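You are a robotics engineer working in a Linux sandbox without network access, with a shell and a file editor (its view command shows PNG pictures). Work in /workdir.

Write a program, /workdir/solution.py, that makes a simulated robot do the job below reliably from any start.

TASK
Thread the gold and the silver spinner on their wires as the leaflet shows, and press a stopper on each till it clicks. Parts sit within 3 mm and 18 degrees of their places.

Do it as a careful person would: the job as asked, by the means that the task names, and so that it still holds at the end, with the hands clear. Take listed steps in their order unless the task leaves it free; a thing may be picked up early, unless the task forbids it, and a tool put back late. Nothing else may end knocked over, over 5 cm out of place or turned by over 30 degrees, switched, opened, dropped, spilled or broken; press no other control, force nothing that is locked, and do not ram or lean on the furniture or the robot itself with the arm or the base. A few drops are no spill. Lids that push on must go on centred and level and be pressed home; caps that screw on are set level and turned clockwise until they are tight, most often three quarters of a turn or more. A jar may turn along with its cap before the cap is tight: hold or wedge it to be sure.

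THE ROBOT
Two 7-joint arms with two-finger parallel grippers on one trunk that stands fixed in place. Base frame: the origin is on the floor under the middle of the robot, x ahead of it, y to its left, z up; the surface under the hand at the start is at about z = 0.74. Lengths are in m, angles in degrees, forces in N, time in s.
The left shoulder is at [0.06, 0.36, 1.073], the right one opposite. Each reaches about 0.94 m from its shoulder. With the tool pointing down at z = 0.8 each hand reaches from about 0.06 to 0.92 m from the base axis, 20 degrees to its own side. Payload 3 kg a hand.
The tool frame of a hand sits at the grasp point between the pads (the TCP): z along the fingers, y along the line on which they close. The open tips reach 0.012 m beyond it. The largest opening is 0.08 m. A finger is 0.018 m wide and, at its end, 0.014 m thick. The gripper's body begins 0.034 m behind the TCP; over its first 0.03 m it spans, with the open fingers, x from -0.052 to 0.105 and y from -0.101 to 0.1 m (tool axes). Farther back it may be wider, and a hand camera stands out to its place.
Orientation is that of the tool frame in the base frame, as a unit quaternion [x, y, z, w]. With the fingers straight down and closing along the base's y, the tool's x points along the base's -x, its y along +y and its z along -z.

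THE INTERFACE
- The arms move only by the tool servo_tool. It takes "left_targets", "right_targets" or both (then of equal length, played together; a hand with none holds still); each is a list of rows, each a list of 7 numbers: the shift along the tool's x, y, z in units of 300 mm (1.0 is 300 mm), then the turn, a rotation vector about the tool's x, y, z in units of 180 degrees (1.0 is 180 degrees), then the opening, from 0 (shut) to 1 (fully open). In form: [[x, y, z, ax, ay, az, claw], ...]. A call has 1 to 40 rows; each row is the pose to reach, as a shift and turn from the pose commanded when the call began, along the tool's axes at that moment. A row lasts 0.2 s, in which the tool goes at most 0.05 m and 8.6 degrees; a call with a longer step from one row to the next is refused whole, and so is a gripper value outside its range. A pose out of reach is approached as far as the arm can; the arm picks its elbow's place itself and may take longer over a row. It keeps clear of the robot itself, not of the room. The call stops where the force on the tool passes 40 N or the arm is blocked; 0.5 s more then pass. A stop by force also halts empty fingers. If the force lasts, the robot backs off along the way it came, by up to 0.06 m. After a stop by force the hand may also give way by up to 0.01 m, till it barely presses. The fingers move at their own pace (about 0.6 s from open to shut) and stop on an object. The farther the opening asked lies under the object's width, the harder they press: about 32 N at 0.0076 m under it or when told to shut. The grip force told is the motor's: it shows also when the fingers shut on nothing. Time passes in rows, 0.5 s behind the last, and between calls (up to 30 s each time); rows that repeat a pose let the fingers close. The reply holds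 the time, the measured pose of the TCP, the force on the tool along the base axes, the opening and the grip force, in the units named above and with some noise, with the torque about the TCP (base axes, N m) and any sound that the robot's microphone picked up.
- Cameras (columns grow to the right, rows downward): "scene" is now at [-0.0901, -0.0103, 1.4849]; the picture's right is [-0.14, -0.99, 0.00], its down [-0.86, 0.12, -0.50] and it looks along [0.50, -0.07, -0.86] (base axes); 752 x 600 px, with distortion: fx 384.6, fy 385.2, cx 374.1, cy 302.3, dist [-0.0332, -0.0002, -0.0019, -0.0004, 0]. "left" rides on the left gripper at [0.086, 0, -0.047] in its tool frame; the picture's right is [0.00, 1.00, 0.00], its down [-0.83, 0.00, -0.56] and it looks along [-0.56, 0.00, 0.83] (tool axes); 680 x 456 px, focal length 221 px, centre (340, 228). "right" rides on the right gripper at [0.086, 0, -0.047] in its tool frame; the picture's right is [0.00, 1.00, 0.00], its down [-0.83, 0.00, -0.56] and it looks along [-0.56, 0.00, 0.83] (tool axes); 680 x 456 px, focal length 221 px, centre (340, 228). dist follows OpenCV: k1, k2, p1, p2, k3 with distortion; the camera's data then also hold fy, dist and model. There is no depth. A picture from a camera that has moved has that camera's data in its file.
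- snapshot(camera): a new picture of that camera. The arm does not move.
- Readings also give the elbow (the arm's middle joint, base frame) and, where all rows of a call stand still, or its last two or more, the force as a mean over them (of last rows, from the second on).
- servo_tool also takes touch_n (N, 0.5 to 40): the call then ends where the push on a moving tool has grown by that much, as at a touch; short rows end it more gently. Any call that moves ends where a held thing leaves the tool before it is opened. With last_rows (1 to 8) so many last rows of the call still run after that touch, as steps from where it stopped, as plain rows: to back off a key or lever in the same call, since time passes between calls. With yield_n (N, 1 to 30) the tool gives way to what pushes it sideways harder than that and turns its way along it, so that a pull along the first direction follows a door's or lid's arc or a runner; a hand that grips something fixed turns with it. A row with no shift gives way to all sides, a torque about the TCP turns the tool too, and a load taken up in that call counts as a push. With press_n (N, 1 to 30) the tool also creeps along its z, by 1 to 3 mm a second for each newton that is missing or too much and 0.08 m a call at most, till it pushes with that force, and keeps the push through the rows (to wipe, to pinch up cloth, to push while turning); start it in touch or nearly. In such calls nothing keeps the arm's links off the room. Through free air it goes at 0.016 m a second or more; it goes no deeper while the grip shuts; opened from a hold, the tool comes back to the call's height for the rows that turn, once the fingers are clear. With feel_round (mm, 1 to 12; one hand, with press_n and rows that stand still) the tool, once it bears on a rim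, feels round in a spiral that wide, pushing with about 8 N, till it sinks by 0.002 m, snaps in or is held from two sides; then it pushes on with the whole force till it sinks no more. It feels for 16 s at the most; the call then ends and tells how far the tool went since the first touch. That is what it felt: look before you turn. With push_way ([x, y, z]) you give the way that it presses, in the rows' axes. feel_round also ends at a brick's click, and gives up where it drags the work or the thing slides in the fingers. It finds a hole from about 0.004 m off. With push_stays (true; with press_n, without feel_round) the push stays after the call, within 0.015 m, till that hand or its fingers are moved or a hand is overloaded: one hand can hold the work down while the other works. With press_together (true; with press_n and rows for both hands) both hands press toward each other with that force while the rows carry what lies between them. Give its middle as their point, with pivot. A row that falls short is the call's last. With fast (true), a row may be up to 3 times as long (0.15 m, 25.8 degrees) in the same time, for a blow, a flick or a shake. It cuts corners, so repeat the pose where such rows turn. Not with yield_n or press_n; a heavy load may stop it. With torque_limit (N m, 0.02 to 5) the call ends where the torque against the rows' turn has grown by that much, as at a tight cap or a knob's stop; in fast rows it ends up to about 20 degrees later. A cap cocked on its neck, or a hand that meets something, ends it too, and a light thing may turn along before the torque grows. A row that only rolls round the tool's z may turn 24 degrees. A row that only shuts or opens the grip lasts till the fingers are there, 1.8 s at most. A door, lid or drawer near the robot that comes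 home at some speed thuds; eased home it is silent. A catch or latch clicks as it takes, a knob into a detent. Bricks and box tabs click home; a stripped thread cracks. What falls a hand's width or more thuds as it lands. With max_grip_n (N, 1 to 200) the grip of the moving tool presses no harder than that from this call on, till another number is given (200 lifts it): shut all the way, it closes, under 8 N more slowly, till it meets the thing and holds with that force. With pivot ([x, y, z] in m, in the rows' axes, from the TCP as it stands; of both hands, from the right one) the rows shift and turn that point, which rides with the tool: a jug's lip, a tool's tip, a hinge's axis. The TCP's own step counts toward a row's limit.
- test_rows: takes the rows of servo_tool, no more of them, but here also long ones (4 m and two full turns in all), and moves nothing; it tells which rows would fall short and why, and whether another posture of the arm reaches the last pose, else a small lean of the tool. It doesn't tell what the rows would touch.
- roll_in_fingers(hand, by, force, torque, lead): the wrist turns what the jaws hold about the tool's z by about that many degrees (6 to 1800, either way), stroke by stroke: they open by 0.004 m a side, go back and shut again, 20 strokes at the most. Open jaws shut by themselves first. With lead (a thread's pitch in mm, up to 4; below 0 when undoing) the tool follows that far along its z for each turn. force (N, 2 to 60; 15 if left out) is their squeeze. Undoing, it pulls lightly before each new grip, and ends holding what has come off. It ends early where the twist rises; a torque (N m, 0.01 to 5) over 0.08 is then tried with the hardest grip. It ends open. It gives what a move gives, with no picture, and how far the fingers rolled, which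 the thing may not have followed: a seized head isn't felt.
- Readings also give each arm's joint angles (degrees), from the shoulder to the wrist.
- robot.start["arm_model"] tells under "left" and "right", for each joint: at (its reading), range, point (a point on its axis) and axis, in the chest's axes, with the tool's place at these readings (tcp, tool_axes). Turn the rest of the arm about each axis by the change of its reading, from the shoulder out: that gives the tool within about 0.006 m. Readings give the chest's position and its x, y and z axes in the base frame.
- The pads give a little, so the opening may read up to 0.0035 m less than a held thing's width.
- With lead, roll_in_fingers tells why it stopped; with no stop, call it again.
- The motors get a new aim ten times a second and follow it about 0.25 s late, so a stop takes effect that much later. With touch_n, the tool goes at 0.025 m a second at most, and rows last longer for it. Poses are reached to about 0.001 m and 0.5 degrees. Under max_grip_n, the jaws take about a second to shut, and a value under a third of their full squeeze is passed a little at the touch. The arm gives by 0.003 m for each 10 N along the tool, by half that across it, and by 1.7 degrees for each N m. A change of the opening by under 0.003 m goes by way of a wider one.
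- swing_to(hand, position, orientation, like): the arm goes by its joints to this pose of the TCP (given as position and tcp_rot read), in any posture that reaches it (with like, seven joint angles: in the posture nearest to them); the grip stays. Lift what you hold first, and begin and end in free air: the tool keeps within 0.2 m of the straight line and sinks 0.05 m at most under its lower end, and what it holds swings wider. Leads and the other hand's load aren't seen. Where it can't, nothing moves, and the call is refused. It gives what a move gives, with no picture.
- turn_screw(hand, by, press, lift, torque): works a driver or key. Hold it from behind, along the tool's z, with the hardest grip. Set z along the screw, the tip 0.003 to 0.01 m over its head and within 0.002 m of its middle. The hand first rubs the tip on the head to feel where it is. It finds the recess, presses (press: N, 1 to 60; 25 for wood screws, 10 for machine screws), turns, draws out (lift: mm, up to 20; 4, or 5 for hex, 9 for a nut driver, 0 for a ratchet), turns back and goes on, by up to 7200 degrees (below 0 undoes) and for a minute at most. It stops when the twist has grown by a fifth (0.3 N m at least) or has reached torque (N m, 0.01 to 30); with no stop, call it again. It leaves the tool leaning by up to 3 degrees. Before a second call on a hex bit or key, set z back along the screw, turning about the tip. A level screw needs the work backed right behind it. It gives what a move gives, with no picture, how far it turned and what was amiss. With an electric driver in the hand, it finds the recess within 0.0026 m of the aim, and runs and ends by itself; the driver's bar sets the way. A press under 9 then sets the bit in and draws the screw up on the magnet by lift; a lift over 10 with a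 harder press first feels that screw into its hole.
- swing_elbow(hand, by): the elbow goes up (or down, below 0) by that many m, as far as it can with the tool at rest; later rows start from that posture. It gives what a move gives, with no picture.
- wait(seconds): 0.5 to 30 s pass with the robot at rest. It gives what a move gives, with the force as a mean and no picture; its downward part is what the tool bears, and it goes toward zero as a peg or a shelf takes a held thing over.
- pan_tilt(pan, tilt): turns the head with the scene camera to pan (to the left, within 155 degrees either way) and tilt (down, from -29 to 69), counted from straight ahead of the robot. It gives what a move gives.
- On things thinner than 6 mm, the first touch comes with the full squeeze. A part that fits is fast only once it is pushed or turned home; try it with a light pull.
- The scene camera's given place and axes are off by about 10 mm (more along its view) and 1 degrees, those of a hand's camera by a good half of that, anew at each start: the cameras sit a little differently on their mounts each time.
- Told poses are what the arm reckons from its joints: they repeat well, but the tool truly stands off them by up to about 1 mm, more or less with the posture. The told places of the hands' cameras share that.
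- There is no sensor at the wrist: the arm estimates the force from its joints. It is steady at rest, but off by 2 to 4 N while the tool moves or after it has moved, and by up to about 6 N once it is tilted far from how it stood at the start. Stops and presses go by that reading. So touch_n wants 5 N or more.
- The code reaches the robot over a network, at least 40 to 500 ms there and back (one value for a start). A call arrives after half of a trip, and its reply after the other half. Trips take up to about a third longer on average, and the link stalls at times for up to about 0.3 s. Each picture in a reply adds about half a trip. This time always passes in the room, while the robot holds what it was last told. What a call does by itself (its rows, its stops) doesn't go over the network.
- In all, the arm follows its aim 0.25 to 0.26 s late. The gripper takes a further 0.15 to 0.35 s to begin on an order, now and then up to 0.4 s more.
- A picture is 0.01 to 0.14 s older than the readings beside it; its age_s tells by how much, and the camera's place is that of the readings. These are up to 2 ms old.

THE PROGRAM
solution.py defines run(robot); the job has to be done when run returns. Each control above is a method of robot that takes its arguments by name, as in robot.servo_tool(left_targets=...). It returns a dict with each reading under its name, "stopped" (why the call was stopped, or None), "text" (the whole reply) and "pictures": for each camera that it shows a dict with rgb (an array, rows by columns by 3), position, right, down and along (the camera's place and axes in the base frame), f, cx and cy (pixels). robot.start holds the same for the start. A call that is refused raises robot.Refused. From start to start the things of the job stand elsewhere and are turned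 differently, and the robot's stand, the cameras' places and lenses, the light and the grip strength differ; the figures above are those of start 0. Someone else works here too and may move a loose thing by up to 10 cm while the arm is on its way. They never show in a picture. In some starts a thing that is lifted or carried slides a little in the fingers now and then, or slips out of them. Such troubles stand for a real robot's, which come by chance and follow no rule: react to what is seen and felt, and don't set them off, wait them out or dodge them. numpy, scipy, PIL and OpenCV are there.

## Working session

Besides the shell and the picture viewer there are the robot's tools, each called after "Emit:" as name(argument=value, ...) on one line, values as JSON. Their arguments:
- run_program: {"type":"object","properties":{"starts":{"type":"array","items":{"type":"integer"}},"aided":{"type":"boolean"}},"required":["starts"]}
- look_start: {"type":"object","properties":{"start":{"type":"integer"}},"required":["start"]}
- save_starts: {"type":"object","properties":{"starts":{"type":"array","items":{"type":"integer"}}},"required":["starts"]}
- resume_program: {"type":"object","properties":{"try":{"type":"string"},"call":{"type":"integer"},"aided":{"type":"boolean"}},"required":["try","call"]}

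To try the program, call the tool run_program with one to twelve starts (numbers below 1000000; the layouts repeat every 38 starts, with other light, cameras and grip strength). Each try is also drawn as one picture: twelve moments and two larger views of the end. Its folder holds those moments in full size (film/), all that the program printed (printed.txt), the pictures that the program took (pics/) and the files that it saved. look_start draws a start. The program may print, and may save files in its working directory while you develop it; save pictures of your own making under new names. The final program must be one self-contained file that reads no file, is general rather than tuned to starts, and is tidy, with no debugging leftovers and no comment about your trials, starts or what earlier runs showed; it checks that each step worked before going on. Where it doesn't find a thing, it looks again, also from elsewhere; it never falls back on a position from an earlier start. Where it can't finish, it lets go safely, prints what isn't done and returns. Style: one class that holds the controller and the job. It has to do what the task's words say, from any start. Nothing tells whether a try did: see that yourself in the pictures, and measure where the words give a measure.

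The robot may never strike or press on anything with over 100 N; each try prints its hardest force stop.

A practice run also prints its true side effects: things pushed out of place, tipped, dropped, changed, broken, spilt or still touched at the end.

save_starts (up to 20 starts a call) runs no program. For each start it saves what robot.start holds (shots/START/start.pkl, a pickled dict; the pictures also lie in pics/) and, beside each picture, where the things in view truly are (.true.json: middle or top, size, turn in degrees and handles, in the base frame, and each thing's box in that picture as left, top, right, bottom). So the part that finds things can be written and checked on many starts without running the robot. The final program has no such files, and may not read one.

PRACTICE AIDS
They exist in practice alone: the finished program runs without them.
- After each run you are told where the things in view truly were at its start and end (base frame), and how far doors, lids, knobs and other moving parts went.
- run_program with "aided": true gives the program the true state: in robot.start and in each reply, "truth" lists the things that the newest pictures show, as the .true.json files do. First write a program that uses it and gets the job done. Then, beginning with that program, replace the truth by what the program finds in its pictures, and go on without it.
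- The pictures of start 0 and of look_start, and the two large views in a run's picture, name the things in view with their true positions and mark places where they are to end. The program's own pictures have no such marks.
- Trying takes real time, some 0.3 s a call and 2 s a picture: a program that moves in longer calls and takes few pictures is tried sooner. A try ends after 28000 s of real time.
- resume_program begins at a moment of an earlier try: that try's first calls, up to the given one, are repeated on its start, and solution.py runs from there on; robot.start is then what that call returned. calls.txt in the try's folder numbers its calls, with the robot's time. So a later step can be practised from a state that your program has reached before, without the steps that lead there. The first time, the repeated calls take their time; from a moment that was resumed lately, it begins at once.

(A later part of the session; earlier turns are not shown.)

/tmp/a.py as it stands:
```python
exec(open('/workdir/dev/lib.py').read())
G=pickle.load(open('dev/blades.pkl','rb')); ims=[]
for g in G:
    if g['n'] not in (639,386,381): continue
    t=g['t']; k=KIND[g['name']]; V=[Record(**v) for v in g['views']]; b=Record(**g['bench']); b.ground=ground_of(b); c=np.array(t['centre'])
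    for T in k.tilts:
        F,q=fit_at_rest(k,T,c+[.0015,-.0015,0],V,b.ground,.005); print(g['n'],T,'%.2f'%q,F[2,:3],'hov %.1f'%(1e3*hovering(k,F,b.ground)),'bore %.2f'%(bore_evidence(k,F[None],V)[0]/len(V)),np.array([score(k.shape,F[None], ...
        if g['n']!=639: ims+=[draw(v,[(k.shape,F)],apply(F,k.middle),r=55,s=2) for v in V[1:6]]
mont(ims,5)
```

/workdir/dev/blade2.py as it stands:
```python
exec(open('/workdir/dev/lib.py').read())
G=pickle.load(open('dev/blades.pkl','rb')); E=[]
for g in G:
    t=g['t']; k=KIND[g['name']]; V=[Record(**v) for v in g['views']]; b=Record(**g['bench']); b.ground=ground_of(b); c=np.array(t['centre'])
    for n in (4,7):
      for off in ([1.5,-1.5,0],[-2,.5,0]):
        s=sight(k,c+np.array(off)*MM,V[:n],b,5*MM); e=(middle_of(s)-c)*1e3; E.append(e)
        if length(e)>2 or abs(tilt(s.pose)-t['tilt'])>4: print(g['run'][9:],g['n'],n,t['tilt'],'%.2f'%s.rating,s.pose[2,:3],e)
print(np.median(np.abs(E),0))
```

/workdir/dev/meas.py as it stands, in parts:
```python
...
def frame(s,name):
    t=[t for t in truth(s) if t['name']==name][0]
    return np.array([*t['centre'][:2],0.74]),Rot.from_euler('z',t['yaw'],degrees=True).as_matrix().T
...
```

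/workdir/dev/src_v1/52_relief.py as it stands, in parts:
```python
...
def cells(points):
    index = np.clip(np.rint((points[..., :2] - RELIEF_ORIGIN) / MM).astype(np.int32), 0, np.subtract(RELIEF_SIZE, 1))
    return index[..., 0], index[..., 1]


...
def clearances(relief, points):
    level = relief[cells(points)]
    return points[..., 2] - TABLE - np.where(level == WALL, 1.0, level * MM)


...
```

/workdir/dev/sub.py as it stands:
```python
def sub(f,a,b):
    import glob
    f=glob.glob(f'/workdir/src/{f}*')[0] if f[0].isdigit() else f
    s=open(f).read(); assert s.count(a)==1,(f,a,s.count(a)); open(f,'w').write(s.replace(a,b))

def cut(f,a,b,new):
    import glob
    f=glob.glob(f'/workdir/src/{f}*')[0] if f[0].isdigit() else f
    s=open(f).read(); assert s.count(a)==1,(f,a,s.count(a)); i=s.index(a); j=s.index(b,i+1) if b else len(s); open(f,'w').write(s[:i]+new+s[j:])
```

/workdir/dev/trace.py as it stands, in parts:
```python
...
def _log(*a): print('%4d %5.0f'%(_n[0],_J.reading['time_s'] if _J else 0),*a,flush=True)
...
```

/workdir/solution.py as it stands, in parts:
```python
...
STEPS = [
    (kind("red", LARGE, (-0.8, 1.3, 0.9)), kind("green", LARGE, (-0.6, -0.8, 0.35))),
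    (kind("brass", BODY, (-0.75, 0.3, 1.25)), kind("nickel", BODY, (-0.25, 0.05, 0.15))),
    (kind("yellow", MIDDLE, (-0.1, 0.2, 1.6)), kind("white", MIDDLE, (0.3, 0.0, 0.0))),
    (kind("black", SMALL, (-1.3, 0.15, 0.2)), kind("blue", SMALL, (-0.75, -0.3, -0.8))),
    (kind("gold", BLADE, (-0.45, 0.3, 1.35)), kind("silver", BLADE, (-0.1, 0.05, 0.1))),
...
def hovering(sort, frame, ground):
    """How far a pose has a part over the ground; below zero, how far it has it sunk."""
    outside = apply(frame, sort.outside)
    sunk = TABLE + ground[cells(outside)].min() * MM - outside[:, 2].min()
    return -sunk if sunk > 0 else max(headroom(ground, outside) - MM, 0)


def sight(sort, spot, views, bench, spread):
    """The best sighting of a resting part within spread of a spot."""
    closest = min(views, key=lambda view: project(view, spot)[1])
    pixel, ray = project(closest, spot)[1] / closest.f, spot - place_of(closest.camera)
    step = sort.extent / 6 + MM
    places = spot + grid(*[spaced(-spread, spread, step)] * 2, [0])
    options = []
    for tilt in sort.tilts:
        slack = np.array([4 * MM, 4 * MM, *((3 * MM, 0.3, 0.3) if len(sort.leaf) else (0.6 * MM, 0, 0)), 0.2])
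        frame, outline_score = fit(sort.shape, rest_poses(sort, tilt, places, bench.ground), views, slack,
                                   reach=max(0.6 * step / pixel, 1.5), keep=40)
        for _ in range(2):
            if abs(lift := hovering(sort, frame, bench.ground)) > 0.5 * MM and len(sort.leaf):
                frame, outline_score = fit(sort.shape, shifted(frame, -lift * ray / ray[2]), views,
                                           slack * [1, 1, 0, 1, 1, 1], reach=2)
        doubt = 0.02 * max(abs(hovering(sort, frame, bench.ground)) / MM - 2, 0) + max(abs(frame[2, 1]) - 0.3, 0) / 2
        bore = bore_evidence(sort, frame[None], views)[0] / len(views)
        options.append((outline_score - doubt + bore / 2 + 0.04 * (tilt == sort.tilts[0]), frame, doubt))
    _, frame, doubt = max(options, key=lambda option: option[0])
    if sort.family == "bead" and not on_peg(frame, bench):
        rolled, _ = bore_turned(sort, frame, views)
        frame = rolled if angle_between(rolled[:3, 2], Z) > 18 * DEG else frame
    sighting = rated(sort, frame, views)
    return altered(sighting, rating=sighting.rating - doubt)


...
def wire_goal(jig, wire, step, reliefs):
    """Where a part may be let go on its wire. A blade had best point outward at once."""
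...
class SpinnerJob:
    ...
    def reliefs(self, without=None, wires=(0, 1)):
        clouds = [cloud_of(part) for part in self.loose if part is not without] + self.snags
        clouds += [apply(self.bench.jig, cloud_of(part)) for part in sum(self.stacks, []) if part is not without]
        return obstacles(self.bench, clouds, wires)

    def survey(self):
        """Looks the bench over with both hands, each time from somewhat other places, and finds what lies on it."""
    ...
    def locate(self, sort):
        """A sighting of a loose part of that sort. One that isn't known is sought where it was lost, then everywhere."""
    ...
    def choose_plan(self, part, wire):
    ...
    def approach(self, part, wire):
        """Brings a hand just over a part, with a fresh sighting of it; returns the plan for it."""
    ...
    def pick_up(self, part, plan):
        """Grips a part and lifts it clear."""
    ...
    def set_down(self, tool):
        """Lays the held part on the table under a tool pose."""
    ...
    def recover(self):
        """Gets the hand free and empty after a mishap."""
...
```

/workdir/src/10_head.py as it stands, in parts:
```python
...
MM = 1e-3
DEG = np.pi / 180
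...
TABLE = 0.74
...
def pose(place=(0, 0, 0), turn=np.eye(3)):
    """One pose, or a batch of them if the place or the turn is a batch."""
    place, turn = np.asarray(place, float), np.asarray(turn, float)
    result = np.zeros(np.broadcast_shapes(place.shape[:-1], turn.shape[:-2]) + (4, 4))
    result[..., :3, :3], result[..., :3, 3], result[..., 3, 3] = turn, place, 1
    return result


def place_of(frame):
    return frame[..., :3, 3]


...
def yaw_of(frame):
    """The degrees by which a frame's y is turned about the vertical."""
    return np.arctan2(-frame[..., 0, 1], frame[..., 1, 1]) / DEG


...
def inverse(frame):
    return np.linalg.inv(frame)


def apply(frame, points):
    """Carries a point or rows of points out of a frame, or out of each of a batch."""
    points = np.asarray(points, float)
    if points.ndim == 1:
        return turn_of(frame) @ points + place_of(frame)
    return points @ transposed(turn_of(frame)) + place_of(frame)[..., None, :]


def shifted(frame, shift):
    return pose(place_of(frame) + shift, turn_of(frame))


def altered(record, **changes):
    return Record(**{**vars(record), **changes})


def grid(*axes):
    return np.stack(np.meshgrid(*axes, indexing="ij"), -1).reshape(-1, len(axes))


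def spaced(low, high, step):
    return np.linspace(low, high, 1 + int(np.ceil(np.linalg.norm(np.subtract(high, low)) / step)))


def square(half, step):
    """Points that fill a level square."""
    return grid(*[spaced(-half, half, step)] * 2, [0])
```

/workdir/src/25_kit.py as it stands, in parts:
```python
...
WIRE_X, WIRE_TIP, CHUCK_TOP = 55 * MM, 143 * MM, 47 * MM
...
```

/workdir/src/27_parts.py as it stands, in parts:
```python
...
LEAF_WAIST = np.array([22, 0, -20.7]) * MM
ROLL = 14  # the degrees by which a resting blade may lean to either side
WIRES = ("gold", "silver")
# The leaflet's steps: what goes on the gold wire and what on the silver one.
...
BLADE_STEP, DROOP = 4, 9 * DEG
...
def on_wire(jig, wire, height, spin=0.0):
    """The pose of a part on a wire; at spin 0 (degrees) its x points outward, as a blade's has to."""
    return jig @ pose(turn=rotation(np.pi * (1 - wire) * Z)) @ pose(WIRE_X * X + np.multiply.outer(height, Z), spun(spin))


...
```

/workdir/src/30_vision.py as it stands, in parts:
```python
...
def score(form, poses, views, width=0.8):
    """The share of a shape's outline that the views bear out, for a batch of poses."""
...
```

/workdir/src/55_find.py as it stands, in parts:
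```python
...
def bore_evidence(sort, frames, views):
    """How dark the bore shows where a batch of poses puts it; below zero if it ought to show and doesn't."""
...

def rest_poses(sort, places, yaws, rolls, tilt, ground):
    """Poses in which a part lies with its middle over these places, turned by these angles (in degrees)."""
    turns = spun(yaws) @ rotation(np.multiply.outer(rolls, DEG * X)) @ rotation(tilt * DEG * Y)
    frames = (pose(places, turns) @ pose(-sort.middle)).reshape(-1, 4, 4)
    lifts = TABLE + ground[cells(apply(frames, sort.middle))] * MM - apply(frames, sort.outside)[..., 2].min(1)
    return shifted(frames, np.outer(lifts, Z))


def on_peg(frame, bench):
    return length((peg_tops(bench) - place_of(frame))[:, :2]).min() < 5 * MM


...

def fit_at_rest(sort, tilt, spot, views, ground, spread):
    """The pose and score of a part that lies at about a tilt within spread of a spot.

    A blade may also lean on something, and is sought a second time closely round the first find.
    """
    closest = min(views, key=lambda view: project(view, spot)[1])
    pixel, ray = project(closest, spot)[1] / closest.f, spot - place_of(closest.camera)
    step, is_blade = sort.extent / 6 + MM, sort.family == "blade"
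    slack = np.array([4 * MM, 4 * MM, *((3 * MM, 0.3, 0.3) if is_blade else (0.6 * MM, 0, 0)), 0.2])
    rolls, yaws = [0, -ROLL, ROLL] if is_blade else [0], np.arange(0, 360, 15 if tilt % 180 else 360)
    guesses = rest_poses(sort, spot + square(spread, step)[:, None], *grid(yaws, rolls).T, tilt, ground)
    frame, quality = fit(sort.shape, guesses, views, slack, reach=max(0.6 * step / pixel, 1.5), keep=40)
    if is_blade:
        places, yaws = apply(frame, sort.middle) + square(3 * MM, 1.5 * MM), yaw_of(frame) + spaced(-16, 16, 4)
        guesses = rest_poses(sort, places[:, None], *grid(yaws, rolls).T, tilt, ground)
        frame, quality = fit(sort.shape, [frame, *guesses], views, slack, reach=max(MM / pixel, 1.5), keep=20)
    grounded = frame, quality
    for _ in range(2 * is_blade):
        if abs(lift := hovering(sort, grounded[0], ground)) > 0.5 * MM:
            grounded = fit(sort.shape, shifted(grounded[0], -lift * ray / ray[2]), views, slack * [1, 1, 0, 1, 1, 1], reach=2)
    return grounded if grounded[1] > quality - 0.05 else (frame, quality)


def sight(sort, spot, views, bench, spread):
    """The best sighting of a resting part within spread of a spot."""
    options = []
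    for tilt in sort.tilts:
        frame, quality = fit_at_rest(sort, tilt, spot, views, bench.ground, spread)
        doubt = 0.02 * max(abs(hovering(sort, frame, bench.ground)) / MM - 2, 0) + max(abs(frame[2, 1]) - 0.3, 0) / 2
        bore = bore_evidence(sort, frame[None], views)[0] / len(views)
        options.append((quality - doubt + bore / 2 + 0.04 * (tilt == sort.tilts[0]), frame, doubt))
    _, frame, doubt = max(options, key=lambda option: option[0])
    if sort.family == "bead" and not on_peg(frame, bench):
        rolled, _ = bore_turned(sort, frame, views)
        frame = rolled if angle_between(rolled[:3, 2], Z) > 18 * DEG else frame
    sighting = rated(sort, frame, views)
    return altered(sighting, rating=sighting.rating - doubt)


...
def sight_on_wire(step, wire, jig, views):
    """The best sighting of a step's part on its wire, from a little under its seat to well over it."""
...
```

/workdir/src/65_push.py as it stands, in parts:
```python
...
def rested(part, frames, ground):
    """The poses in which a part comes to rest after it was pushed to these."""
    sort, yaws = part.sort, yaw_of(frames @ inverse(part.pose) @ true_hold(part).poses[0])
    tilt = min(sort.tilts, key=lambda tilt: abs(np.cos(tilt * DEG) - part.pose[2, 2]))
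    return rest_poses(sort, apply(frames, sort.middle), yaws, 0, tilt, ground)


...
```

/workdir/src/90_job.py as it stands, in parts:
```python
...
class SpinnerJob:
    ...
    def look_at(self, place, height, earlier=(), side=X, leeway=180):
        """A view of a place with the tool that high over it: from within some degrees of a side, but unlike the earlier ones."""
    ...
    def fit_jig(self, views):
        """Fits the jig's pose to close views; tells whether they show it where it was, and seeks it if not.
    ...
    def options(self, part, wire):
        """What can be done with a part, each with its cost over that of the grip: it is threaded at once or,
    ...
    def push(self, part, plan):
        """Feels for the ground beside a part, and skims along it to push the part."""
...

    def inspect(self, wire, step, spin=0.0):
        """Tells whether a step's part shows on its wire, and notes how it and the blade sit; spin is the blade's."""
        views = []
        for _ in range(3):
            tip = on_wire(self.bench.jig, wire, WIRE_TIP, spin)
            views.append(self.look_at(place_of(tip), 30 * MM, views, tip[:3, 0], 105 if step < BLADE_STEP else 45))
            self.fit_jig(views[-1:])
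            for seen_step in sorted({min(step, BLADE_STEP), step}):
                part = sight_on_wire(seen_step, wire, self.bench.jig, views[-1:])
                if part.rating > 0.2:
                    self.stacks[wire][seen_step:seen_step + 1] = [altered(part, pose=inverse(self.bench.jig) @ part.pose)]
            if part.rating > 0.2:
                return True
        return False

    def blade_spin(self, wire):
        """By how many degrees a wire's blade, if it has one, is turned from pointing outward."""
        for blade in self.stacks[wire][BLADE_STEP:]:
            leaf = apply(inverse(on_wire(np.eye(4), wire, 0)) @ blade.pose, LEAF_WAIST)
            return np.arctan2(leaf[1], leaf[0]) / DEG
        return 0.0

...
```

View /workdir/dev/m.png

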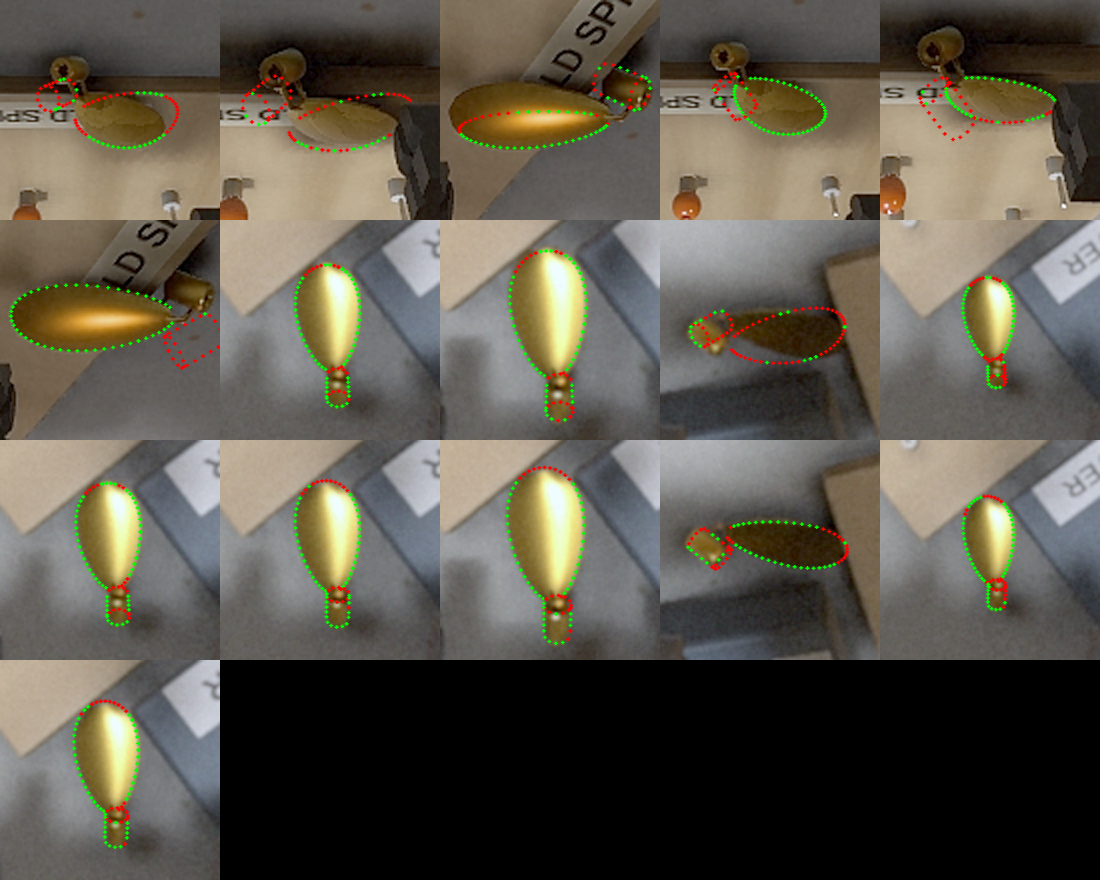

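```bash
cd /workdir && cat > /tmp/e1.py <<'EOF'
import sys; sys.path.insert(0,'/workdir/dev')
from sub import *
cut('55','def rest_poses(','def on_peg(','''def rest_poses(sort, places, angles, ground):
    """Poses in which a part lies with its middle over these places, turned by rows of yaw, roll and tilt (in degrees)."""
    frames = (pose(places, Rotation.from_euler("ZXY", angles * DEG).as_matrix()) @ pose(-sort.middle)).reshape(-1, 4, 4)
    on_core = np.hypot(*sort.outside[:, :2].T) < sort.radius + MM
    lifts = TABLE + ground[cells(place_of(frames))] * MM - apply(frames, sort.outside[on_core])[..., 2].min(1)
    leaf = clearances(ground, apply(frames, sort.outside[~on_core]))
    return shifted(frames, np.outer(np.clip(-leaf.min(1, initial=1), lifts, lifts + 10 * MM), Z))


''')
sub('55','''    rolls, yaws = [0, -ROLL, ROLL] if is_blade else [0], np.arange(0, 360, 15 if tilt % 180 else 360)
    guesses = rest_poses(sort, spot + square(spread, step)[:, None], *grid(yaws, rolls).T, tilt, ground)
''','''    leans = (BLADE_LEANS if is_blade else np.zeros((1, 3)))[:, None]
    angles = np.vstack(leans + grid(np.arange(0, 360, 15 if tilt % 180 else 360), [0], [tilt]))
    guesses = rest_poses(sort, spot + square(spread, step)[:, None], angles, ground)
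''')
sub('55','''        places, yaws = apply(frame, sort.middle) + square(3 * MM, 1.5 * MM), yaw_of(frame) + spaced(-16, 16, 4)
        guesses = rest_poses(sort, places[:, None], *grid(yaws, rolls).T, tilt, ground)
''','''        angles = np.vstack(leans + grid(yaw_of(frame) + spaced(-16, 16, 4), [0], [tilt]))
        guesses = rest_poses(sort, apply(frame, sort.middle) + square(3 * MM, 1.5 * MM)[:, None], angles, ground)
''')
sub('55','''        bore = bore_evidence(sort, frame[None], views)[0] / len(views)
        options.append((quality - doubt + bore / 2 + 0.04 * (tilt == sort.tilts[0]), frame, doubt))''','''        bore = bore_evidence(sort, frame[None], views)[0] / len(views)
        weakest = min(score(sort.shape, frame[None], [view])[0] for view in views)
        options.append(((quality + weakest + bore) / 2 - doubt + 0.04 * (tilt == sort.tilts[0]), frame, doubt))''')
sub('27','''ROLL = 14  # the degrees by which a resting blade may lean to either side
''','''# How a resting blade may lean, by itself or on a board's edge: yaw, roll and tilt in degrees.
BLADE_LEANS = np.array([(0, 0, 0), (0, -14, 0), (0, 14, 0), (0, 0, -11), (0, 0, 11)])
''')
sub('65','return rest_poses(sort, apply(frames, sort.middle), yaws, 0, tilt, ground)','return rest_poses(sort, apply(frames, sort.middle), grid(yaws, [0], [tilt]), ground)')
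cut('90','    def inspect(self','    def blade_spin(','''    def inspect(self, wire, step, spin=0.0):
        """Tells whether a step's part shows on its wire, and notes how it and the blade sit; spin is the blade's."""
        views = []
        for _ in range(4):
            tip = on_wire(self.bench.jig, wire, WIRE_TIP, spin)
            views.append(self.look_at(place_of(tip), 30 * MM, views, tip[:3, 0], 105 if step < BLADE_STEP else 45))
            self.fit_jig(views[-1:])
            for seen_step in sorted({min(step, BLADE_STEP), step}):
                part = sight_on_wire(seen_step, wire, self.bench.jig, views[-1:])
                if shown := part.rating > (0.28 if seen_step == BLADE_STEP else 0.2):
                    self.stacks[wire][seen_step:seen_step + 1] = [altered(part, pose=inverse(self.bench.jig) @ part.pose)]
            if shown:
                return True
        return False

''')
EOF
python /tmp/e1.py; export OMP_NUM_THREADS=1; time python dev/blade2.py & cat dev/find0.py; wait
```

```text
exec(open('/workdir/dev/lib.py').read())
for d in sys.argv[1:]:
    if d.isdigit(): V,b0=scene(int(d)); T=parts_truth(int(d))
    else: V,b0,T=run_scene(d)
    t0=time.process_time(); b=find_fixtures([v for k,v in enumerate(V) if k%8 in (0,3,5)])
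    if not b: print(d,'NO BENCH'); continue
    b.ground=ground_of(b); t1=time.process_time(); F=find_parts([s for st in STEPS for s in st],V,b,[]); o=[]; used=[]
    if np.abs(b.jig-b0.jig).max()>.02: o.append('JIG %s'%p6(b.jig))
    for f in F:
        c=[t for t in T if kind_of(t) is f.sort]; t=c and min(c,key=lambda t:length(middle_of(f)-t['centre'])); e=length(middle_of(f)-t['centre'])*1e3 if c else 999
        if e>6: o.append('FALSE %s %.2f %s e%d'%(f.sort.name,f.rating,np.rint(middle_of(f)*1e3),e))
        else:
            used.append(t)
            if f.rating<.35: o.append('%s %.2f'%(f.sort.name,f.rating))
    o+=['MISS %s %s t%d'%(t['name'],t['centre'],t['tilt']) for t in T if not any(t is u for u in used)]
    print(d,'%d+%ds'%(t1-t0,time.process_time()-t1),'; '.join(o),flush=True)
13 485 7 40 0.44 [-0.97 -0.02 -0.26] [-0.26 -2.05  8.3 ]
13 485 7 40 0.44 [-0.97 -0.02 -0.26] [-0.26 -2.05  8.3 ]
[0.35 0.29 0.39]
real	4m6.907s
user	4m5.436s
sys	0m1.134s
```

```bash
cd /workdir && export OMP_NUM_THREADS=1; sed -i "s/not in (639,386,381)/not in (485,)/; s/V\[1:6\]/V[0:5]/" /tmp/a.py; python /tmp/a.py
```

```text
485 -40 0.50 [0.66 0.02 0.75] hov 0.0 bore -0.25 [0.44 0.43 0.51 0.46 0.42 0.46 0.53]
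485 120 0.46 [-0.97 -0.02 -0.26] hov 0.0 bore -0.09 [0.43 0.41 0.41 0.43 0.43 0.42 0.44]
```

View /workdir/dev/m.png

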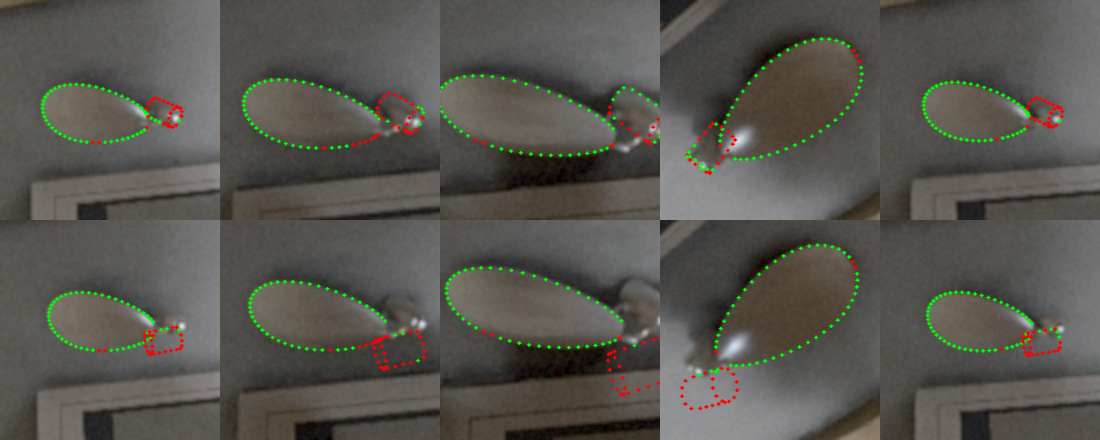

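```bash
cd /workdir && cat > /tmp/e1.py <<'EOF'
import sys; sys.path.insert(0,'/workdir/dev')
from sub import *
sub('55','''        doubt = 0.02 * max(abs(hovering(sort, frame, bench.ground)) / MM - 2, 0) + max(abs(frame[2, 1]) - 0.3, 0) / 2
        bore = bore_evidence(sort, frame[None], views)[0] / len(views)
''','''        doubt = unrest(sort, frame, bench.ground)
        bore = bore_evidence(sort, frame[None], views)[0] / len(views) * (sort.family != "blade")
''')
sub('55','''def fit_at_rest(''','''def unrest(sort, frame, ground):
    """How much it counts against a pose that the part couldn't stay in it."""
    height = frame[2, 3] - TABLE - ground[cells(apply(frame, sort.outside))].max() * MM
    aloft = max(abs(hovering(sort, frame, ground)) - 2 * MM, height - 14 * MM, 0)
    return 0.02 * aloft / MM + max(abs(frame[2, 1]) - 0.3, 0) / 2


def fit_at_rest(''')
EOF
python /tmp/e1.py; export OMP_NUM_THREADS=1; cat > dev/exp10.py <<'EOF'
def _main(J):
    J.survey()
    for w in (0,1):
        sort=STEPS[4][w]; J.goal_on=lambda wire:wire_goal(J.bench.jig,wire,4,J.reliefs(wires=[1-wire]))
        for k in range(7):
            _log('=====',sort.name)
            try:
                part=J.locate(sort)
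                if k==0 and J.choose_plan(part,w).deed!='push': break
                plan=J.approach(part,w)
                if plan.deed=='push': J.push(part,plan); continue
                _log('READY',plan.deed,plan.cost)
                if plan.deed=='lay': J.pick_up(part,plan); J.set_down(plan.place.tool); continue
                break
            except RuntimeError as e: _log('Setback',e); J.recover()
EOF
cat src/*.py dev/trace.py dev/exp10.py > solution.py; python -c "import solution"
```

```text
(no output)
```

Emit:
run_program(starts=[15,37,13,6,21,3], aided=true)

```text
start 15: the program ran to its end; ended at 848 s after 355 calls; force stops 0; side effects: none; picture: runs/026_start15/film.png
truly, at the start (base frame, m): spinner jig middle [0.759, -0.142, 0.811], turned -26.0 degrees; red bead middle [0.676, 0.175, 0.756], turned -86.0 degrees; brass spinner body middle [0.697, -0.246, 0.753], turned -19.0 degrees; yellow bead middle [0.709, -0.02, 0.746], turned -31.0 degrees; black bead middle [0.783, 0.037, 0.76], turned 90.0 degrees; gold spinner blade middle [0.871, 0.109, 0.744], turned -123.0 degrees; orange bead middle [0.713, 0.097, 0.76], turned 90.0 degrees; green bead middle [0.878, -0.441, 0.747], turned 114.0 degrees; nickel spinner body middle [0.66, -0.484, 0.762], turned 152.0 degrees; white bead middle [0.627, -0.222, 0.746], turned 62.0 degrees; blue bead middle [0.783, -0.333, 0.76], turned -90.0 degrees; silver spinner blade middle [0.719, -0.312, 0.753], turned -159.0 degrees; pink bead middle [0.713, -0.393, 0.76], turned -90.0 degrees; wire stopper middle [0.76, -0.027, 0.746], turned -100.0 degrees; wire stopper middle [0.863, -0.519, 0.746], turned 58.0 degrees; silver spinner board middle [0.738, -0.393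, 0.769], turned -90.0 degrees
truly, at the end (base frame, m): spinner jig middle [0.759, -0.142, 0.811], turned -26.0 degrees; red bead middle [0.676, 0.175, 0.756], turned -86.0 degrees; brass spinner body middle [0.697, -0.246, 0.753], turned -19.0 degrees; yellow bead middle [0.709, -0.02, 0.746], turned -31.0 degrees; black bead middle [0.783, 0.037, 0.76], turned 90.0 degrees; gold spinner blade middle [0.882, 0.055, 0.749], turned -105.0 degrees; nickel spinner body middle [0.66, -0.484, 0.762], turned 152.0 degrees; silver spinner blade middle [0.719, -0.312, 0.753], turned -159.0 degrees; wire stopper middle [0.76, -0.027, 0.746], turned -100.0 degrees

start 37: the program ran to its end; ended at 534 s after 147 calls; force stops 0; side effects: none; picture: runs/026_start37/film.png
truly, at the start (base frame, m): spinner jig middle [0.646, -0.007, 0.811], turned -81.0 degrees; red bead middle [0.628, 0.167, 0.756], turned -148.0 degrees; brass spinner body middle [0.568, -0.061, 0.753], turned 9.0 degrees; yellow bead middle [0.648, 0.125, 0.746], turned 57.0 degrees; black bead middle [0.733, 0.187, 0.76], turned 90.0 degrees; gold spinner blade middle [0.781, 0.327, 0.75], turned 8.0 degrees; orange bead middle [0.663, 0.247, 0.76], turned 90.0 degrees; green bead middle [0.823, -0.115, 0.747], turned -106.0 degrees; nickel spinner body middle [0.544, -0.163, 0.753], turned 0.0 degrees; white bead middle [0.812, -0.251, 0.746], turned -95.0 degrees; blue bead middle [0.732, -0.194, 0.76], turned -101.0 degrees; silver spinner blade middle [0.84, -0.016, 0.744], turned -162.0 degrees; pink bead middle [0.652, -0.24, 0.76], turned -101.0 degrees; wire stopper middle [0.628, 0.291, 0.755], turned -49.0 degrees; wire stopper middle [0.733, 0.089,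 0.746], turned 38.0 degrees; silver spinner board middle [0.676, -0.244, 0.769], turned -101.0 degrees
truly, at the end (base frame, m): spinner jig middle [0.646, -0.007, 0.811], turned -81.0 degrees; red bead middle [0.628, 0.167, 0.756], turned -148.0 degrees; brass spinner body middle [0.568, -0.061, 0.753], turned 9.0 degrees; yellow bead middle [0.648, 0.125, 0.746], turned 57.0 degrees; gold spinner blade middle [0.781, 0.327, 0.75], turned 8.0 degrees; green bead middle [0.823, -0.115, 0.747], turned -106.0 degrees; nickel spinner body middle [0.544, -0.163, 0.753], turned 0.0 degrees; white bead middle [0.812, -0.251, 0.746], turned -95.0 degrees; blue bead middle [0.732, -0.194, 0.76], turned -101.0 degrees; silver spinner blade middle [0.84, -0.016, 0.744], turned -162.0 degrees; wire stopper middle [0.628, 0.291, 0.755], turned -49.0 degrees; wire stopper middle [0.733, 0.089, 0.746], turned 38.0 degrees; spinner leaflet middle [0.96, 0.027, 0.873], turned -89.0 degrees; silver spinner board middle [0.676, -0.244, 0.769], turned -101.0 degrees; gold spinner board middle [0.688, 0.247, 0.769], turned -90.0 degrees

start 13: the program ran to its end; ended at 605 s after 210 calls; force stops 0; side effects: none; picture: runs/026_start13/film.png
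truly, at the start (base frame, m): spinner jig middle [0.52, 0.056, 0.811], turned -115.0 degrees; red bead middle [0.757, 0.132, 0.747], turned -118.0 degrees; brass spinner body middle [0.551, 0.194, 0.753], turned 121.0 degrees; yellow bead middle [0.763, 0.05, 0.746], turned 104.0 degrees; black bead middle [0.668, 0.227, 0.76], turned 83.0 degrees; gold spinner blade middle [0.63, 0.398, 0.748], turned -126.0 degrees; orange bead middle [0.606, 0.295, 0.76], turned 83.0 degrees; green bead middle [0.578, -0.326, 0.747], turned 106.0 degrees; nickel spinner body middle [0.564, -0.26, 0.762], turned 41.0 degrees; white bead middle [0.758, -0.321, 0.746], turned 51.0 degrees; blue bead middle [0.676, -0.13, 0.76], turned -92.0 degrees; silver spinner blade middle [0.768, -0.143, 0.744], turned -101.0 degrees; pink bead middle [0.604, -0.187, 0.76], turned -92.0 degrees; wire stopper middle [0.506, 0.201, 0.746], turned -180.0 degrees; wire stopper middle [0.742, 0.003, 0.746], turned -60.0 degrees; gold spinner board middle [0.631, 0.292, 0.769], turned -97.0 degrees
truly, at the end (base frame, m): spinner jig middle [0.52, 0.056, 0.811], turned -115.0 degrees; red bead middle [0.757, 0.132, 0.747], turned -118.0 degrees; brass spinner body middle [0.551, 0.194, 0.753], turned 121.0 degrees; yellow bead middle [0.763, 0.05, 0.746], turned 104.0 degrees; gold spinner blade middle [0.63, 0.398, 0.748], turned -126.0 degrees; green bead middle [0.578, -0.326, 0.747], turned 106.0 degrees; nickel spinner body middle [0.564, -0.26, 0.762], turned 41.0 degrees; white bead middle [0.758, -0.321, 0.746], turned 51.0 degrees; blue bead middle [0.676, -0.13, 0.76], turned -92.0 degrees; silver spinner blade middle [0.755, -0.233, 0.744], turned -116.0 degrees; pink bead middle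 [0.604, -0.187, 0.76], turned -92.0 degrees; wire stopper middle [0.506, 0.201, 0.746], turned -180.0 degrees; wire stopper middle [0.742, 0.003, 0.746], turned -60.0 degrees; silver spinner board middle [0.629, -0.188, 0.769], turned -92.0 degrees; spinner leaflet middle [0.91, 0.004, 0.873], turned -97.0 degrees

start 6: the program ran to its end; ended at 1461 s after 500 calls; force stops 0; side effects: none; picture: runs/026_start6/film.png
truly, at the start (base frame, m): spinner jig middle [0.622, 0.011, 0.811], turned 103.0 degrees; red bead middle [0.723, 0.113, 0.747], turned 178.0 degrees; brass spinner body middle [0.574, 0.345, 0.753], turned 11.0 degrees; yellow bead middle [0.722, 0.397, 0.746], turned 119.0 degrees; black bead middle [0.734, 0.183, 0.76], turned 90.0 degrees; gold spinner blade middle [0.825, 0.328, 0.744], turned -174.0 degrees; orange bead middle [0.665, 0.244, 0.76], turned 90.0 degrees; green bead middle [0.664, -0.325, 0.756], turned -147.0 degrees; nickel spinner body middle [0.578, -0.331, 0.753], turned -58.0 degrees; white bead middle [0.766, -0.102, 0.746], turned 119.0 degrees; blue bead middle [0.744, -0.196, 0.76], turned -89.0 degrees; silver spinner blade middle [0.797, -0.155, 0.746], turned -65.0 degrees; pink bead middle [0.675, -0.257, 0.76], turned -89.0 degrees; wire stopper middle [0.561, 0.213, 0.746], turned 97.0 degrees; wire stopper middle [0.8, -0.261, 0.746], turned 90.0 degrees; gold spinner board middle [0.69, 0.243, 0.769], turned -90.0 degrees
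truly, at the end (base frame, m): spinner jig middle [0.622, 0.011, 0.811], turned 103.0 degrees; red bead middle [0.723, 0.113, 0.747], turned 178.0 degrees; brass spinner body middle [0.574, 0.345, 0.753], turned 11.0 degrees; yellow bead middle [0.722, 0.397, 0.746], turned 119.0 degrees; black bead middle [0.734, 0.183, 0.76], turned 90.0 degrees; gold spinner blade middle [0.825, 0.328, 0.744], turned -174.0 degrees; orange bead middle [0.665, 0.244, 0.76], turned 90.0 degrees; green bead middle [0.664, -0.325, 0.756], turned -147.0 degrees; nickel spinner body middle [0.578, -0.331, 0.753], turned -58.0 degrees; silver spinner blade middle [0.783, -0.153, 0.749], turned 4.0 degrees; wire stopper middle [0.561, 0.213, 0.746], turned 97.0 degrees; gold spinner board middle [0.69, 0.243, 0.769], turned -90.0 degrees; spinner leaflet middle [0.951, -0.05, 0.873], turned -96.0 degrees; silver spinner board middle [0.7, -0.256, 0.769], turned -89.0 degrees

start 21: the program ran to its end; ended at 93 s after 42 calls; force stops 0; side effects: none; picture: runs/026_start21/film.png
truly, at the start (base frame, m): spinner jig middle [0.594, -0.029, 0.811], turned -63.0 degrees; red bead middle [0.584, 0.303, 0.748], turned 35.0 degrees; brass spinner body middle [0.812, 0.315, 0.753], turned 50.0 degrees; yellow bead middle [0.771, 0.122, 0.755], turned 69.0 degrees; black bead middle [0.733, 0.137, 0.76], turned 90.0 degrees; gold spinner blade middle [0.553, 0.164, 0.744], turned 119.0 degrees; orange bead middle [0.663, 0.197, 0.76], turned 90.0 degrees; green bead middle [0.741, 0.021, 0.747], turned 135.0 degrees; nickel spinner body middle [0.641, -0.417, 0.753], turned -53.0 degrees; white bead middle [0.772, -0.382, 0.755], turned -155.0 degrees;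 blue bead middle [0.733, -0.233, 0.76], turned -90.0 degrees; silver spinner blade middle [0.833, -0.193, 0.747], turned -79.0 degrees; pink bead middle [0.663, -0.293, 0.76], turned -90.0 degrees; wire stopper middle [0.735, 0.069, 0.746], turned -175.0 degrees; wire stopper middle [0.805, -0.304, 0.746], turned 158.0 degrees; silver spinner board middle [0.688, -0.293, 0.769], turned -90.0 degrees
truly, at the end (base frame, m): spinner jig middle [0.51, -0.022, 0.811], turned -64.0 degrees; red bead middle [0.584, 0.303, 0.748], turned 35.0 degrees; brass spinner body middle [0.812, 0.315, 0.753], turned 50.0 degrees; yellow bead middle [0.771, 0.122, 0.755], turned 69.0 degrees; black bead middle [0.733, 0.137, 0.76], turned 90.0 degrees; gold spinner blade middle [0.553, 0.164, 0.744], turned 119.0 degrees; orange bead middle [0.663, 0.197, 0.76], turned 90.0 degrees; green bead middle [0.741, 0.021, 0.747], turned 135.0 degrees; nickel spinner body middle [0.641, -0.417, 0.753], turned -53.0 degrees; white bead middle [0.772, -0.382, 0.755], turned -155.0 degrees; blue bead middle [0.733, -0.233, 0.76], turned -90.0 degrees; silver spinner blade middle [0.833, -0.193, 0.747], turned -79.0 degrees; pink bead middle [0.663, -0.293, 0.76], turned -90.0 degrees; wire stopper middle [0.735, 0.069, 0.746], turned -175.0 degrees; wire stopper middle [0.805, -0.304, 0.746], turned 158.0 degrees

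start 3: the program ran to its end; ended at 683 s after 268 calls; force stops 0; side effects: none; picture: runs/026_start3/film.png
truly, at the start (base frame, m): spinner jig middle [0.704, -0.129, 0.811], turned 4.0 degrees; red bead middle [0.82, 0.29, 0.747], turned 162.0 degrees; brass spinner body middle [0.841, -0.108, 0.753], turned -109.0 degrees; yellow bead middle [0.782, -0.036, 0.746], turned 37.0 degrees; black bead middle [0.776, 0.062, 0.76], turned 87.0 degrees; gold spinner blade middle [0.869, 0.035, 0.747], turned 114.0 degrees; orange bead middle [0.71, 0.126, 0.76], turned 87.0 degrees; green bead middle [0.636, -0.28, 0.747], turned -7.0 degrees; nickel spinner body middle [0.688, -0.199, 0.746], turned -154.0 degrees; white bead middle [0.658, -0.376, 0.755], turned 5.0 degrees; blue bead middle [0.804, -0.284, 0.76], turned -97.0 degrees; silver spinner blade middle [0.694, -0.43, 0.75], turned -61.0 degrees; pink bead middle [0.727, -0.335, 0.76], turned -97.0 degrees; wire stopper middle [0.875, 0.137, 0.746], turned -150.0 degrees; wire stopper middle [0.86, -0.194, 0.746], turned -71.0 degrees; silver spinner board middle [0.752, -0.338, 0.769], turned -97.0 degrees
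truly, at the end (base frame, m): spinner jig middle [0.704, -0.129, 0.811], turned 4.0 degrees; brass spinner body middle [0.841, -0.108, 0.753], turned -109.0 degrees; gold spinner blade middle [0.558, -0.034, 0.747], turned -158.0 degrees; nickel spinner body middle [0.688, -0.199, 0.746], turned -154.0 degrees; wire stopper middle [0.875, 0.137, 0.746], turned -150.0 degrees; wire stopper middle [0.86, -0.194, 0.746], turned -71.0 degrees; gold spinner board middle [0.735, 0.125, 0.769], turned -93.0 degrees; spinner leaflet middle [1.016, 0.023, 0.873], turned -87.0 degrees
```

```bash
cd /workdir; cat > dev/pushlog.sh <<'EOF'
for s in "$@"; do echo == $s; awk '/plan_push/{p=$0} /plan_carry [lr]/{c=$0} /choose_plan/{d=$0} / sight /{s=$0} /creep|set_jaws|!|Setback|READY|Error/{if(s){print s; print (d~/push/)?p:c}; s=""; d=""; print}' runs/$s/out.txt | sed -E 's/ +/ /g; s/TRUE err/E/; s/^ [0-9]+ [0-9]+ (plan_|creep)/  /; s/ b-?[0-9.]+ / /' | cut -c1-150; done
EOF
sh dev/pushlog.sh 026_start13 026_start6 026_start15 026_start3; tail -22 runs/026_start37/out.txt | cut -c1-170
```

```text
== 026_start13
 68 217 sight 0.47/0.43 [ 771.8 -123.8 746.5] t42 y-102 E [-0.1 -0.2 0.5] t40 y-101 
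  push r c2.8 o6 lean13 by [-39.2 -86.4] -> [ 746.4 -197.8 746.5] t42 y-2 (32s)
   False 757.1:0/0 756.2:0/0 755.2:0/0 755.1:2/1 755.1:4/1
 98 320 sight 0.07/0.17 [ 767.6 -166.2 746.4] t58 y69 E [ 0.5 41.4 4. ] t40 y-101 
  push l c14.0 o6 lean23 by [-43.4 -39.5] -> [ 745.7 -151.1 746.5] t42 y-34 (31s)
 98 320 Setback the silver blade isn't where it was seen
 139 433 sight 0.52/0.43 [ 767.7 -168.3 746.8] t41 y-102 E [-0.2 0.3 0.6] t40 y-101 
  push r c1.7 o6 lean11 by [ -1.3 -55.5] -> [ 763.6 -214.1 746.8] t41 y-132 (23s)
   False 756.7:0/0 755.8:0/0 754.8:-0/0 754.4:2/0 754.3:4/1
 168 525 sight 0.10/0.14 [ 763.2 -216.7 749.2] t128 y67 E [ 8.4 36.3 5.1] t40 y-116 
  push r c16.3 o6 lean13 by [ 16.4 -39.2] -> [ 776.3 -198. 746.8] t41 y-145 (23s)
 168 525 Setback the silver blade isn't where it was seen
 208 603 sight 0.46/0.43 [ 764. -215.2 746.8] t41 y-115 E [ 0.2 -0. 0.5] t40 y-116 
  carry r c5.2(2.2,1.1) p1>-40 w7 o[3. 8.] 
 210 603 READY thread 2.2475746888405883
== 026_start6
 88 286 sight 0.46/0.49 [ 797.5 -134.9 746.3] t50 y-67 E [-0.3 0.2 -0.7] t52 y-65 
  push r c5.0 o78 lean29 by [-44.7 29.5] -> [ 768.9 -129.9 746.3] t50 y-23 (25s)
   True 771.7:0/0 770.9:-0/0 769.8:1/0 768.8:0/1 767.9:2/1
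 127 431 sight 0.04/0.14 [ 772.8 -148.4 748.8] t48 y-3 E [ 6.9 -5.2 -2.7] t87 y4 
  push r c5.1 o78 lean29 by [-44.7 29.5] -> [ 768.9 -129.9 746.3] t50 y-23 (23s)
 127 431 Setback the silver blade isn't where it was seen
 154 507 sight 0.21/0.08 [ 598.3 -211.9 754. ] t46 y-42 E [-174. -75.7 3.9] t87 y4 
  push r c1.3 o6 lean2 by [ 15.3 115.2] -> [ 641.8 -124.8 749.2] t40 y-143 (37s)
 154 507 Setback the silver blade isn't where it was seen
 202 617 sight 0.09/0.17 [ 615.2 -247.9 755.1] t55 y-51 E [-165.9 -114.7 4.6] t87 y4 
  carry r c2.7(0.5,0.6) p0>0 w9 o[1.5 7. ] 
 207 628 READY lay 4.508323593057982
 211 636 Setback the silver blade is not in the fingers
 303 878 sight 0.21/0.24 [637.7 56.8 767.3] t47 y103 E [-148. 229.6 17.8] t87 y4 
  push l c3.0 o6 lean31 by [47.6 75.7] -> [670.5 112.8 767.3] t47 y-145 (27s)
   True 783.3:0/0 782.4:-0/1 781.2:-1/1 780.4:0/1 780.4:2/1
 364 1063 sight 0.19/0.07 [635.2 57.5 773.7] t122 y90 E [-149.1 230. 21.1] t87 y4 
  carry l c7.0(2.9,0.3) p8>0 w9 o[-0. 8.] (9s)
 366 1063 READY lay 6.880233625654542
 370 1083 Setback the silver blade is not in the fingers
 436 1264 sight 0.26/0.17 [637.8 60.8 762.8] t21 y107 E [-147.4 231.1 4.2] t87 y4 
  push l c13.1 o78 lean26 by [ -3.5 -46.7] -> [637.1 51.2 762.8] t21 y101 (26s)
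   True 776.4:0/0 775.7:-0/0 774.7:1/1 773.6:0/1 772.8:1/1
== 026_start15
 66 160 sight 0.60/0.56 [881.2 125.4 747.2] t41 y-123 E [-0.4 -0.3 0.8] t40 y-123 
  push l c15.3 o6 lean13 by [ 8.6 -41.2] -> [865.6 106.3 747.2] t41 y-58 (17s)
   True 757.2:0/0 756.3:2/1 755.4:1/2 755.0:3/1 754.9:4/2
 78 192 ! row 3 (left hand): F changed by as much as was asked None [845.4 136.2 754.8] [1.6, 0.1, 3.6]
 119 297 sight 0.63/0.60 [881.3 125.3 747.1] t41 y-123 E [-0.4 -0.3 0.7] t40 y-123 
  push l c15.3 o6 lean13 by [ 8.6 -41.2] -> [865.7 106.2 747.1] t41 y-58 (17s)
   True 757.8:0/0 756.8:1/1 755.8:2/2 754.9:2/2 754.9:3/2
 131 328 ! row 10 (left hand): F changed by as much as was asked None [852.5 99.8 755.3] [1.1, 0.3, -1.9]
 185 467 sight 0.59/0.48 [884.3 118.5 747. ] t41 y-104 E [-0.2 0.2 -0.3] t41 y-104 
  push l c19.5 o78 lean38 by [-29.6 -37.4] -> [867.1 91.3 747. ] t41 y-65 (14s)
   False 767.1:0/0 766.0:-1/0 765.1:-0/1 764.8:3/2 764.6:5/2
 201 508 ! row 11 (left hand): F changed by as much as was asked None [856.2 65.6 764.7] [1.1, -2.3, -1.5]
 251 618 sight 0.57/0.58 [874.2 89.8 747. ] t40 y-85 E [-0.2 0.1 0.3] t40 y-85 
  push l c24.6 o78 lean27 by [ -2.2 -48.5] -> [873.4 60.3 747. ] t40 y-57 (14s)
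   True 769.0:0/0 768.0:-1/2 767.1:0/2 766.1:0/2 765.1:-2/1
 280 676 Setback there is no way to grip the gold blade
 319 769 sight 0.64/0.60 [878. 82.9 747.1] t41 y-88 E [-0.2 0.2 -0.2] t42 y-89 
  push l c19.7 o6 lean35 by [-20.5 -27.8] -> [870. 69.2 747.1] t41 y-63 (12s)
   True 761.2:0/0 760.2:0/1 759.3:1/1 758.4:-1/2 757.4:-0/2
 349 838 sight -0.01/-0.01 [895.1 41.4 753.9] t140 y123 E [6.7 4.9 8.4] t87 y-105 
  push l c20.1 o6 lean35 by [-20.5 -27.8] -> [870. 69.2 747.1] t41 y-63 (13s)
 349 838 Setback the gold blade isn't where it was seen
== 026_start3
 83 227 sight 0.58/0.51 [881.3 19.7 751.3] t119 y113 E [-0.3 -0.4 0.2] t120 y114 
  push l c17.2 o6 lean27 by [-36.1 -94.4] -> [845.7 18.6 751.3] t119 y-96 (28s)
   False 758.5:0/0 757.4:-0/0 756.5:-0/0 756.2:1/1 756.2:4/1
 116 332 sight -0.06/-0.06 [879. 14.3 745.9] t58 y132 E [ 1.3 19.1 2.3] t120 y-147 
  push l c22.7 o78 lean35 by [-54.6 -38.1] -> [854.4 34.6 751.3] t119 y-143 (24s)
 116 332 Setback the gold blade isn't where it was seen
 154 445 sight 0.58/0.43 [880. 12.3 751.4] t119 y-145 E [-0.6 -0.6 -0. ] t120 y-147 
  push l c10.5 o78 lean44 by [ 43.3 101.3] -> [856.3 64.1 751.4] t119 y10 (29s)
   True 767.8:0/0 766.5:1/0 765.8:-0/1 764.9:1/1 764.8:3/0
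 185 552 sight -0.09/-0.09 [861.3 20.7 745.3] t47 y-78 E [ 0.1 -43. -2. ] t120 y-104 
  push l c27.0 o78 lean39 by [36.7 76. ] -> [854.8 65.5 751.4] t119 y-30 (26s)
 185 552 Setback the gold blade isn't where it was seen
 223 613 sight 0.53/0.46 [877. 61.5 751.2] t119 y-101 E [-0.6 -0.5 0.1] t120 y-104 
  carry l c9.2(4.2,0.5) p38>30 w9 o[-4.5 7. ] 
 225 613 READY lay 8.24811256531541
 229 623 set_jaws width 6.8 F[1.2 1.2 0.7] 
 234 630 ! row 12 (left hand): F changed by as much as was asked None [573.9 -20.6 761.5] [0.6, 0.1, 3.1]
 264 680 sight 0.54/0.53 [571.9 -21.7 751. ] t116 y-164 E [-1.2 0.3 -1. ] t120 y-158 
  carry r c11.8(1.1,9.1) p36>-80 w7 o[-1.5 7. ] 
 266 680 READY thread 1.09540047946735
 118   412 plan_carry NONE 
 118   412 plan_push NONE (25s)
 118   412 Setback there is no way to grip the silver blade
 120   443 ===== silver blade
 131   462 find_parts 14 of 1 whit:0.39 nick:0.31 grey:0.34 silv:0.39 (9s)
 131   462 plan_carry NONE 
 131   462 plan_carry NONE 
 131   462 plan_carry NONE 
 131   462 plan_carry NONE 
 131   462 plan_push l c20.0 o78 lean7 by [-36.6 -79.1] -> [796.6 -37.4 747.5] t39 y-49 (17s)
 133   462 choose_plan push 12.7 (18s)
 135   491 sight 0.32/0.32 b0.00 [859.   -9.7 746.8] t42 y-157 TRUE err [0.  0.3 0.9] t40 y-162 
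 137   494 sight 0.37/0.38 b0.00 [858.1  -9.8 748.5] t43 y-155 TRUE err [-0.9  0.2  2.6] t40 y-162 
 140   498 sight 0.35/0.33 b0.00 [859.5  -9.5 747.3] t40 y-160 TRUE err [0.7 0.3 0.6] t40 y-162 
 145   507 sight 0.38/0.44 b0.00 [859.7  -9.6 747. ] t40 y-162 TRUE err [0.9 0.2 0.4] t40 y-162 
 145   507 plan_carry NONE 
 145   507 plan_carry NONE 
 145   507 plan_carry NONE 
 145   507 plan_carry NONE 
 145   507 plan_push NONE (21s)
 145   507 Setback there is no way to grip the silver blade
 147   534 END cpu 572 [0, 0]
```

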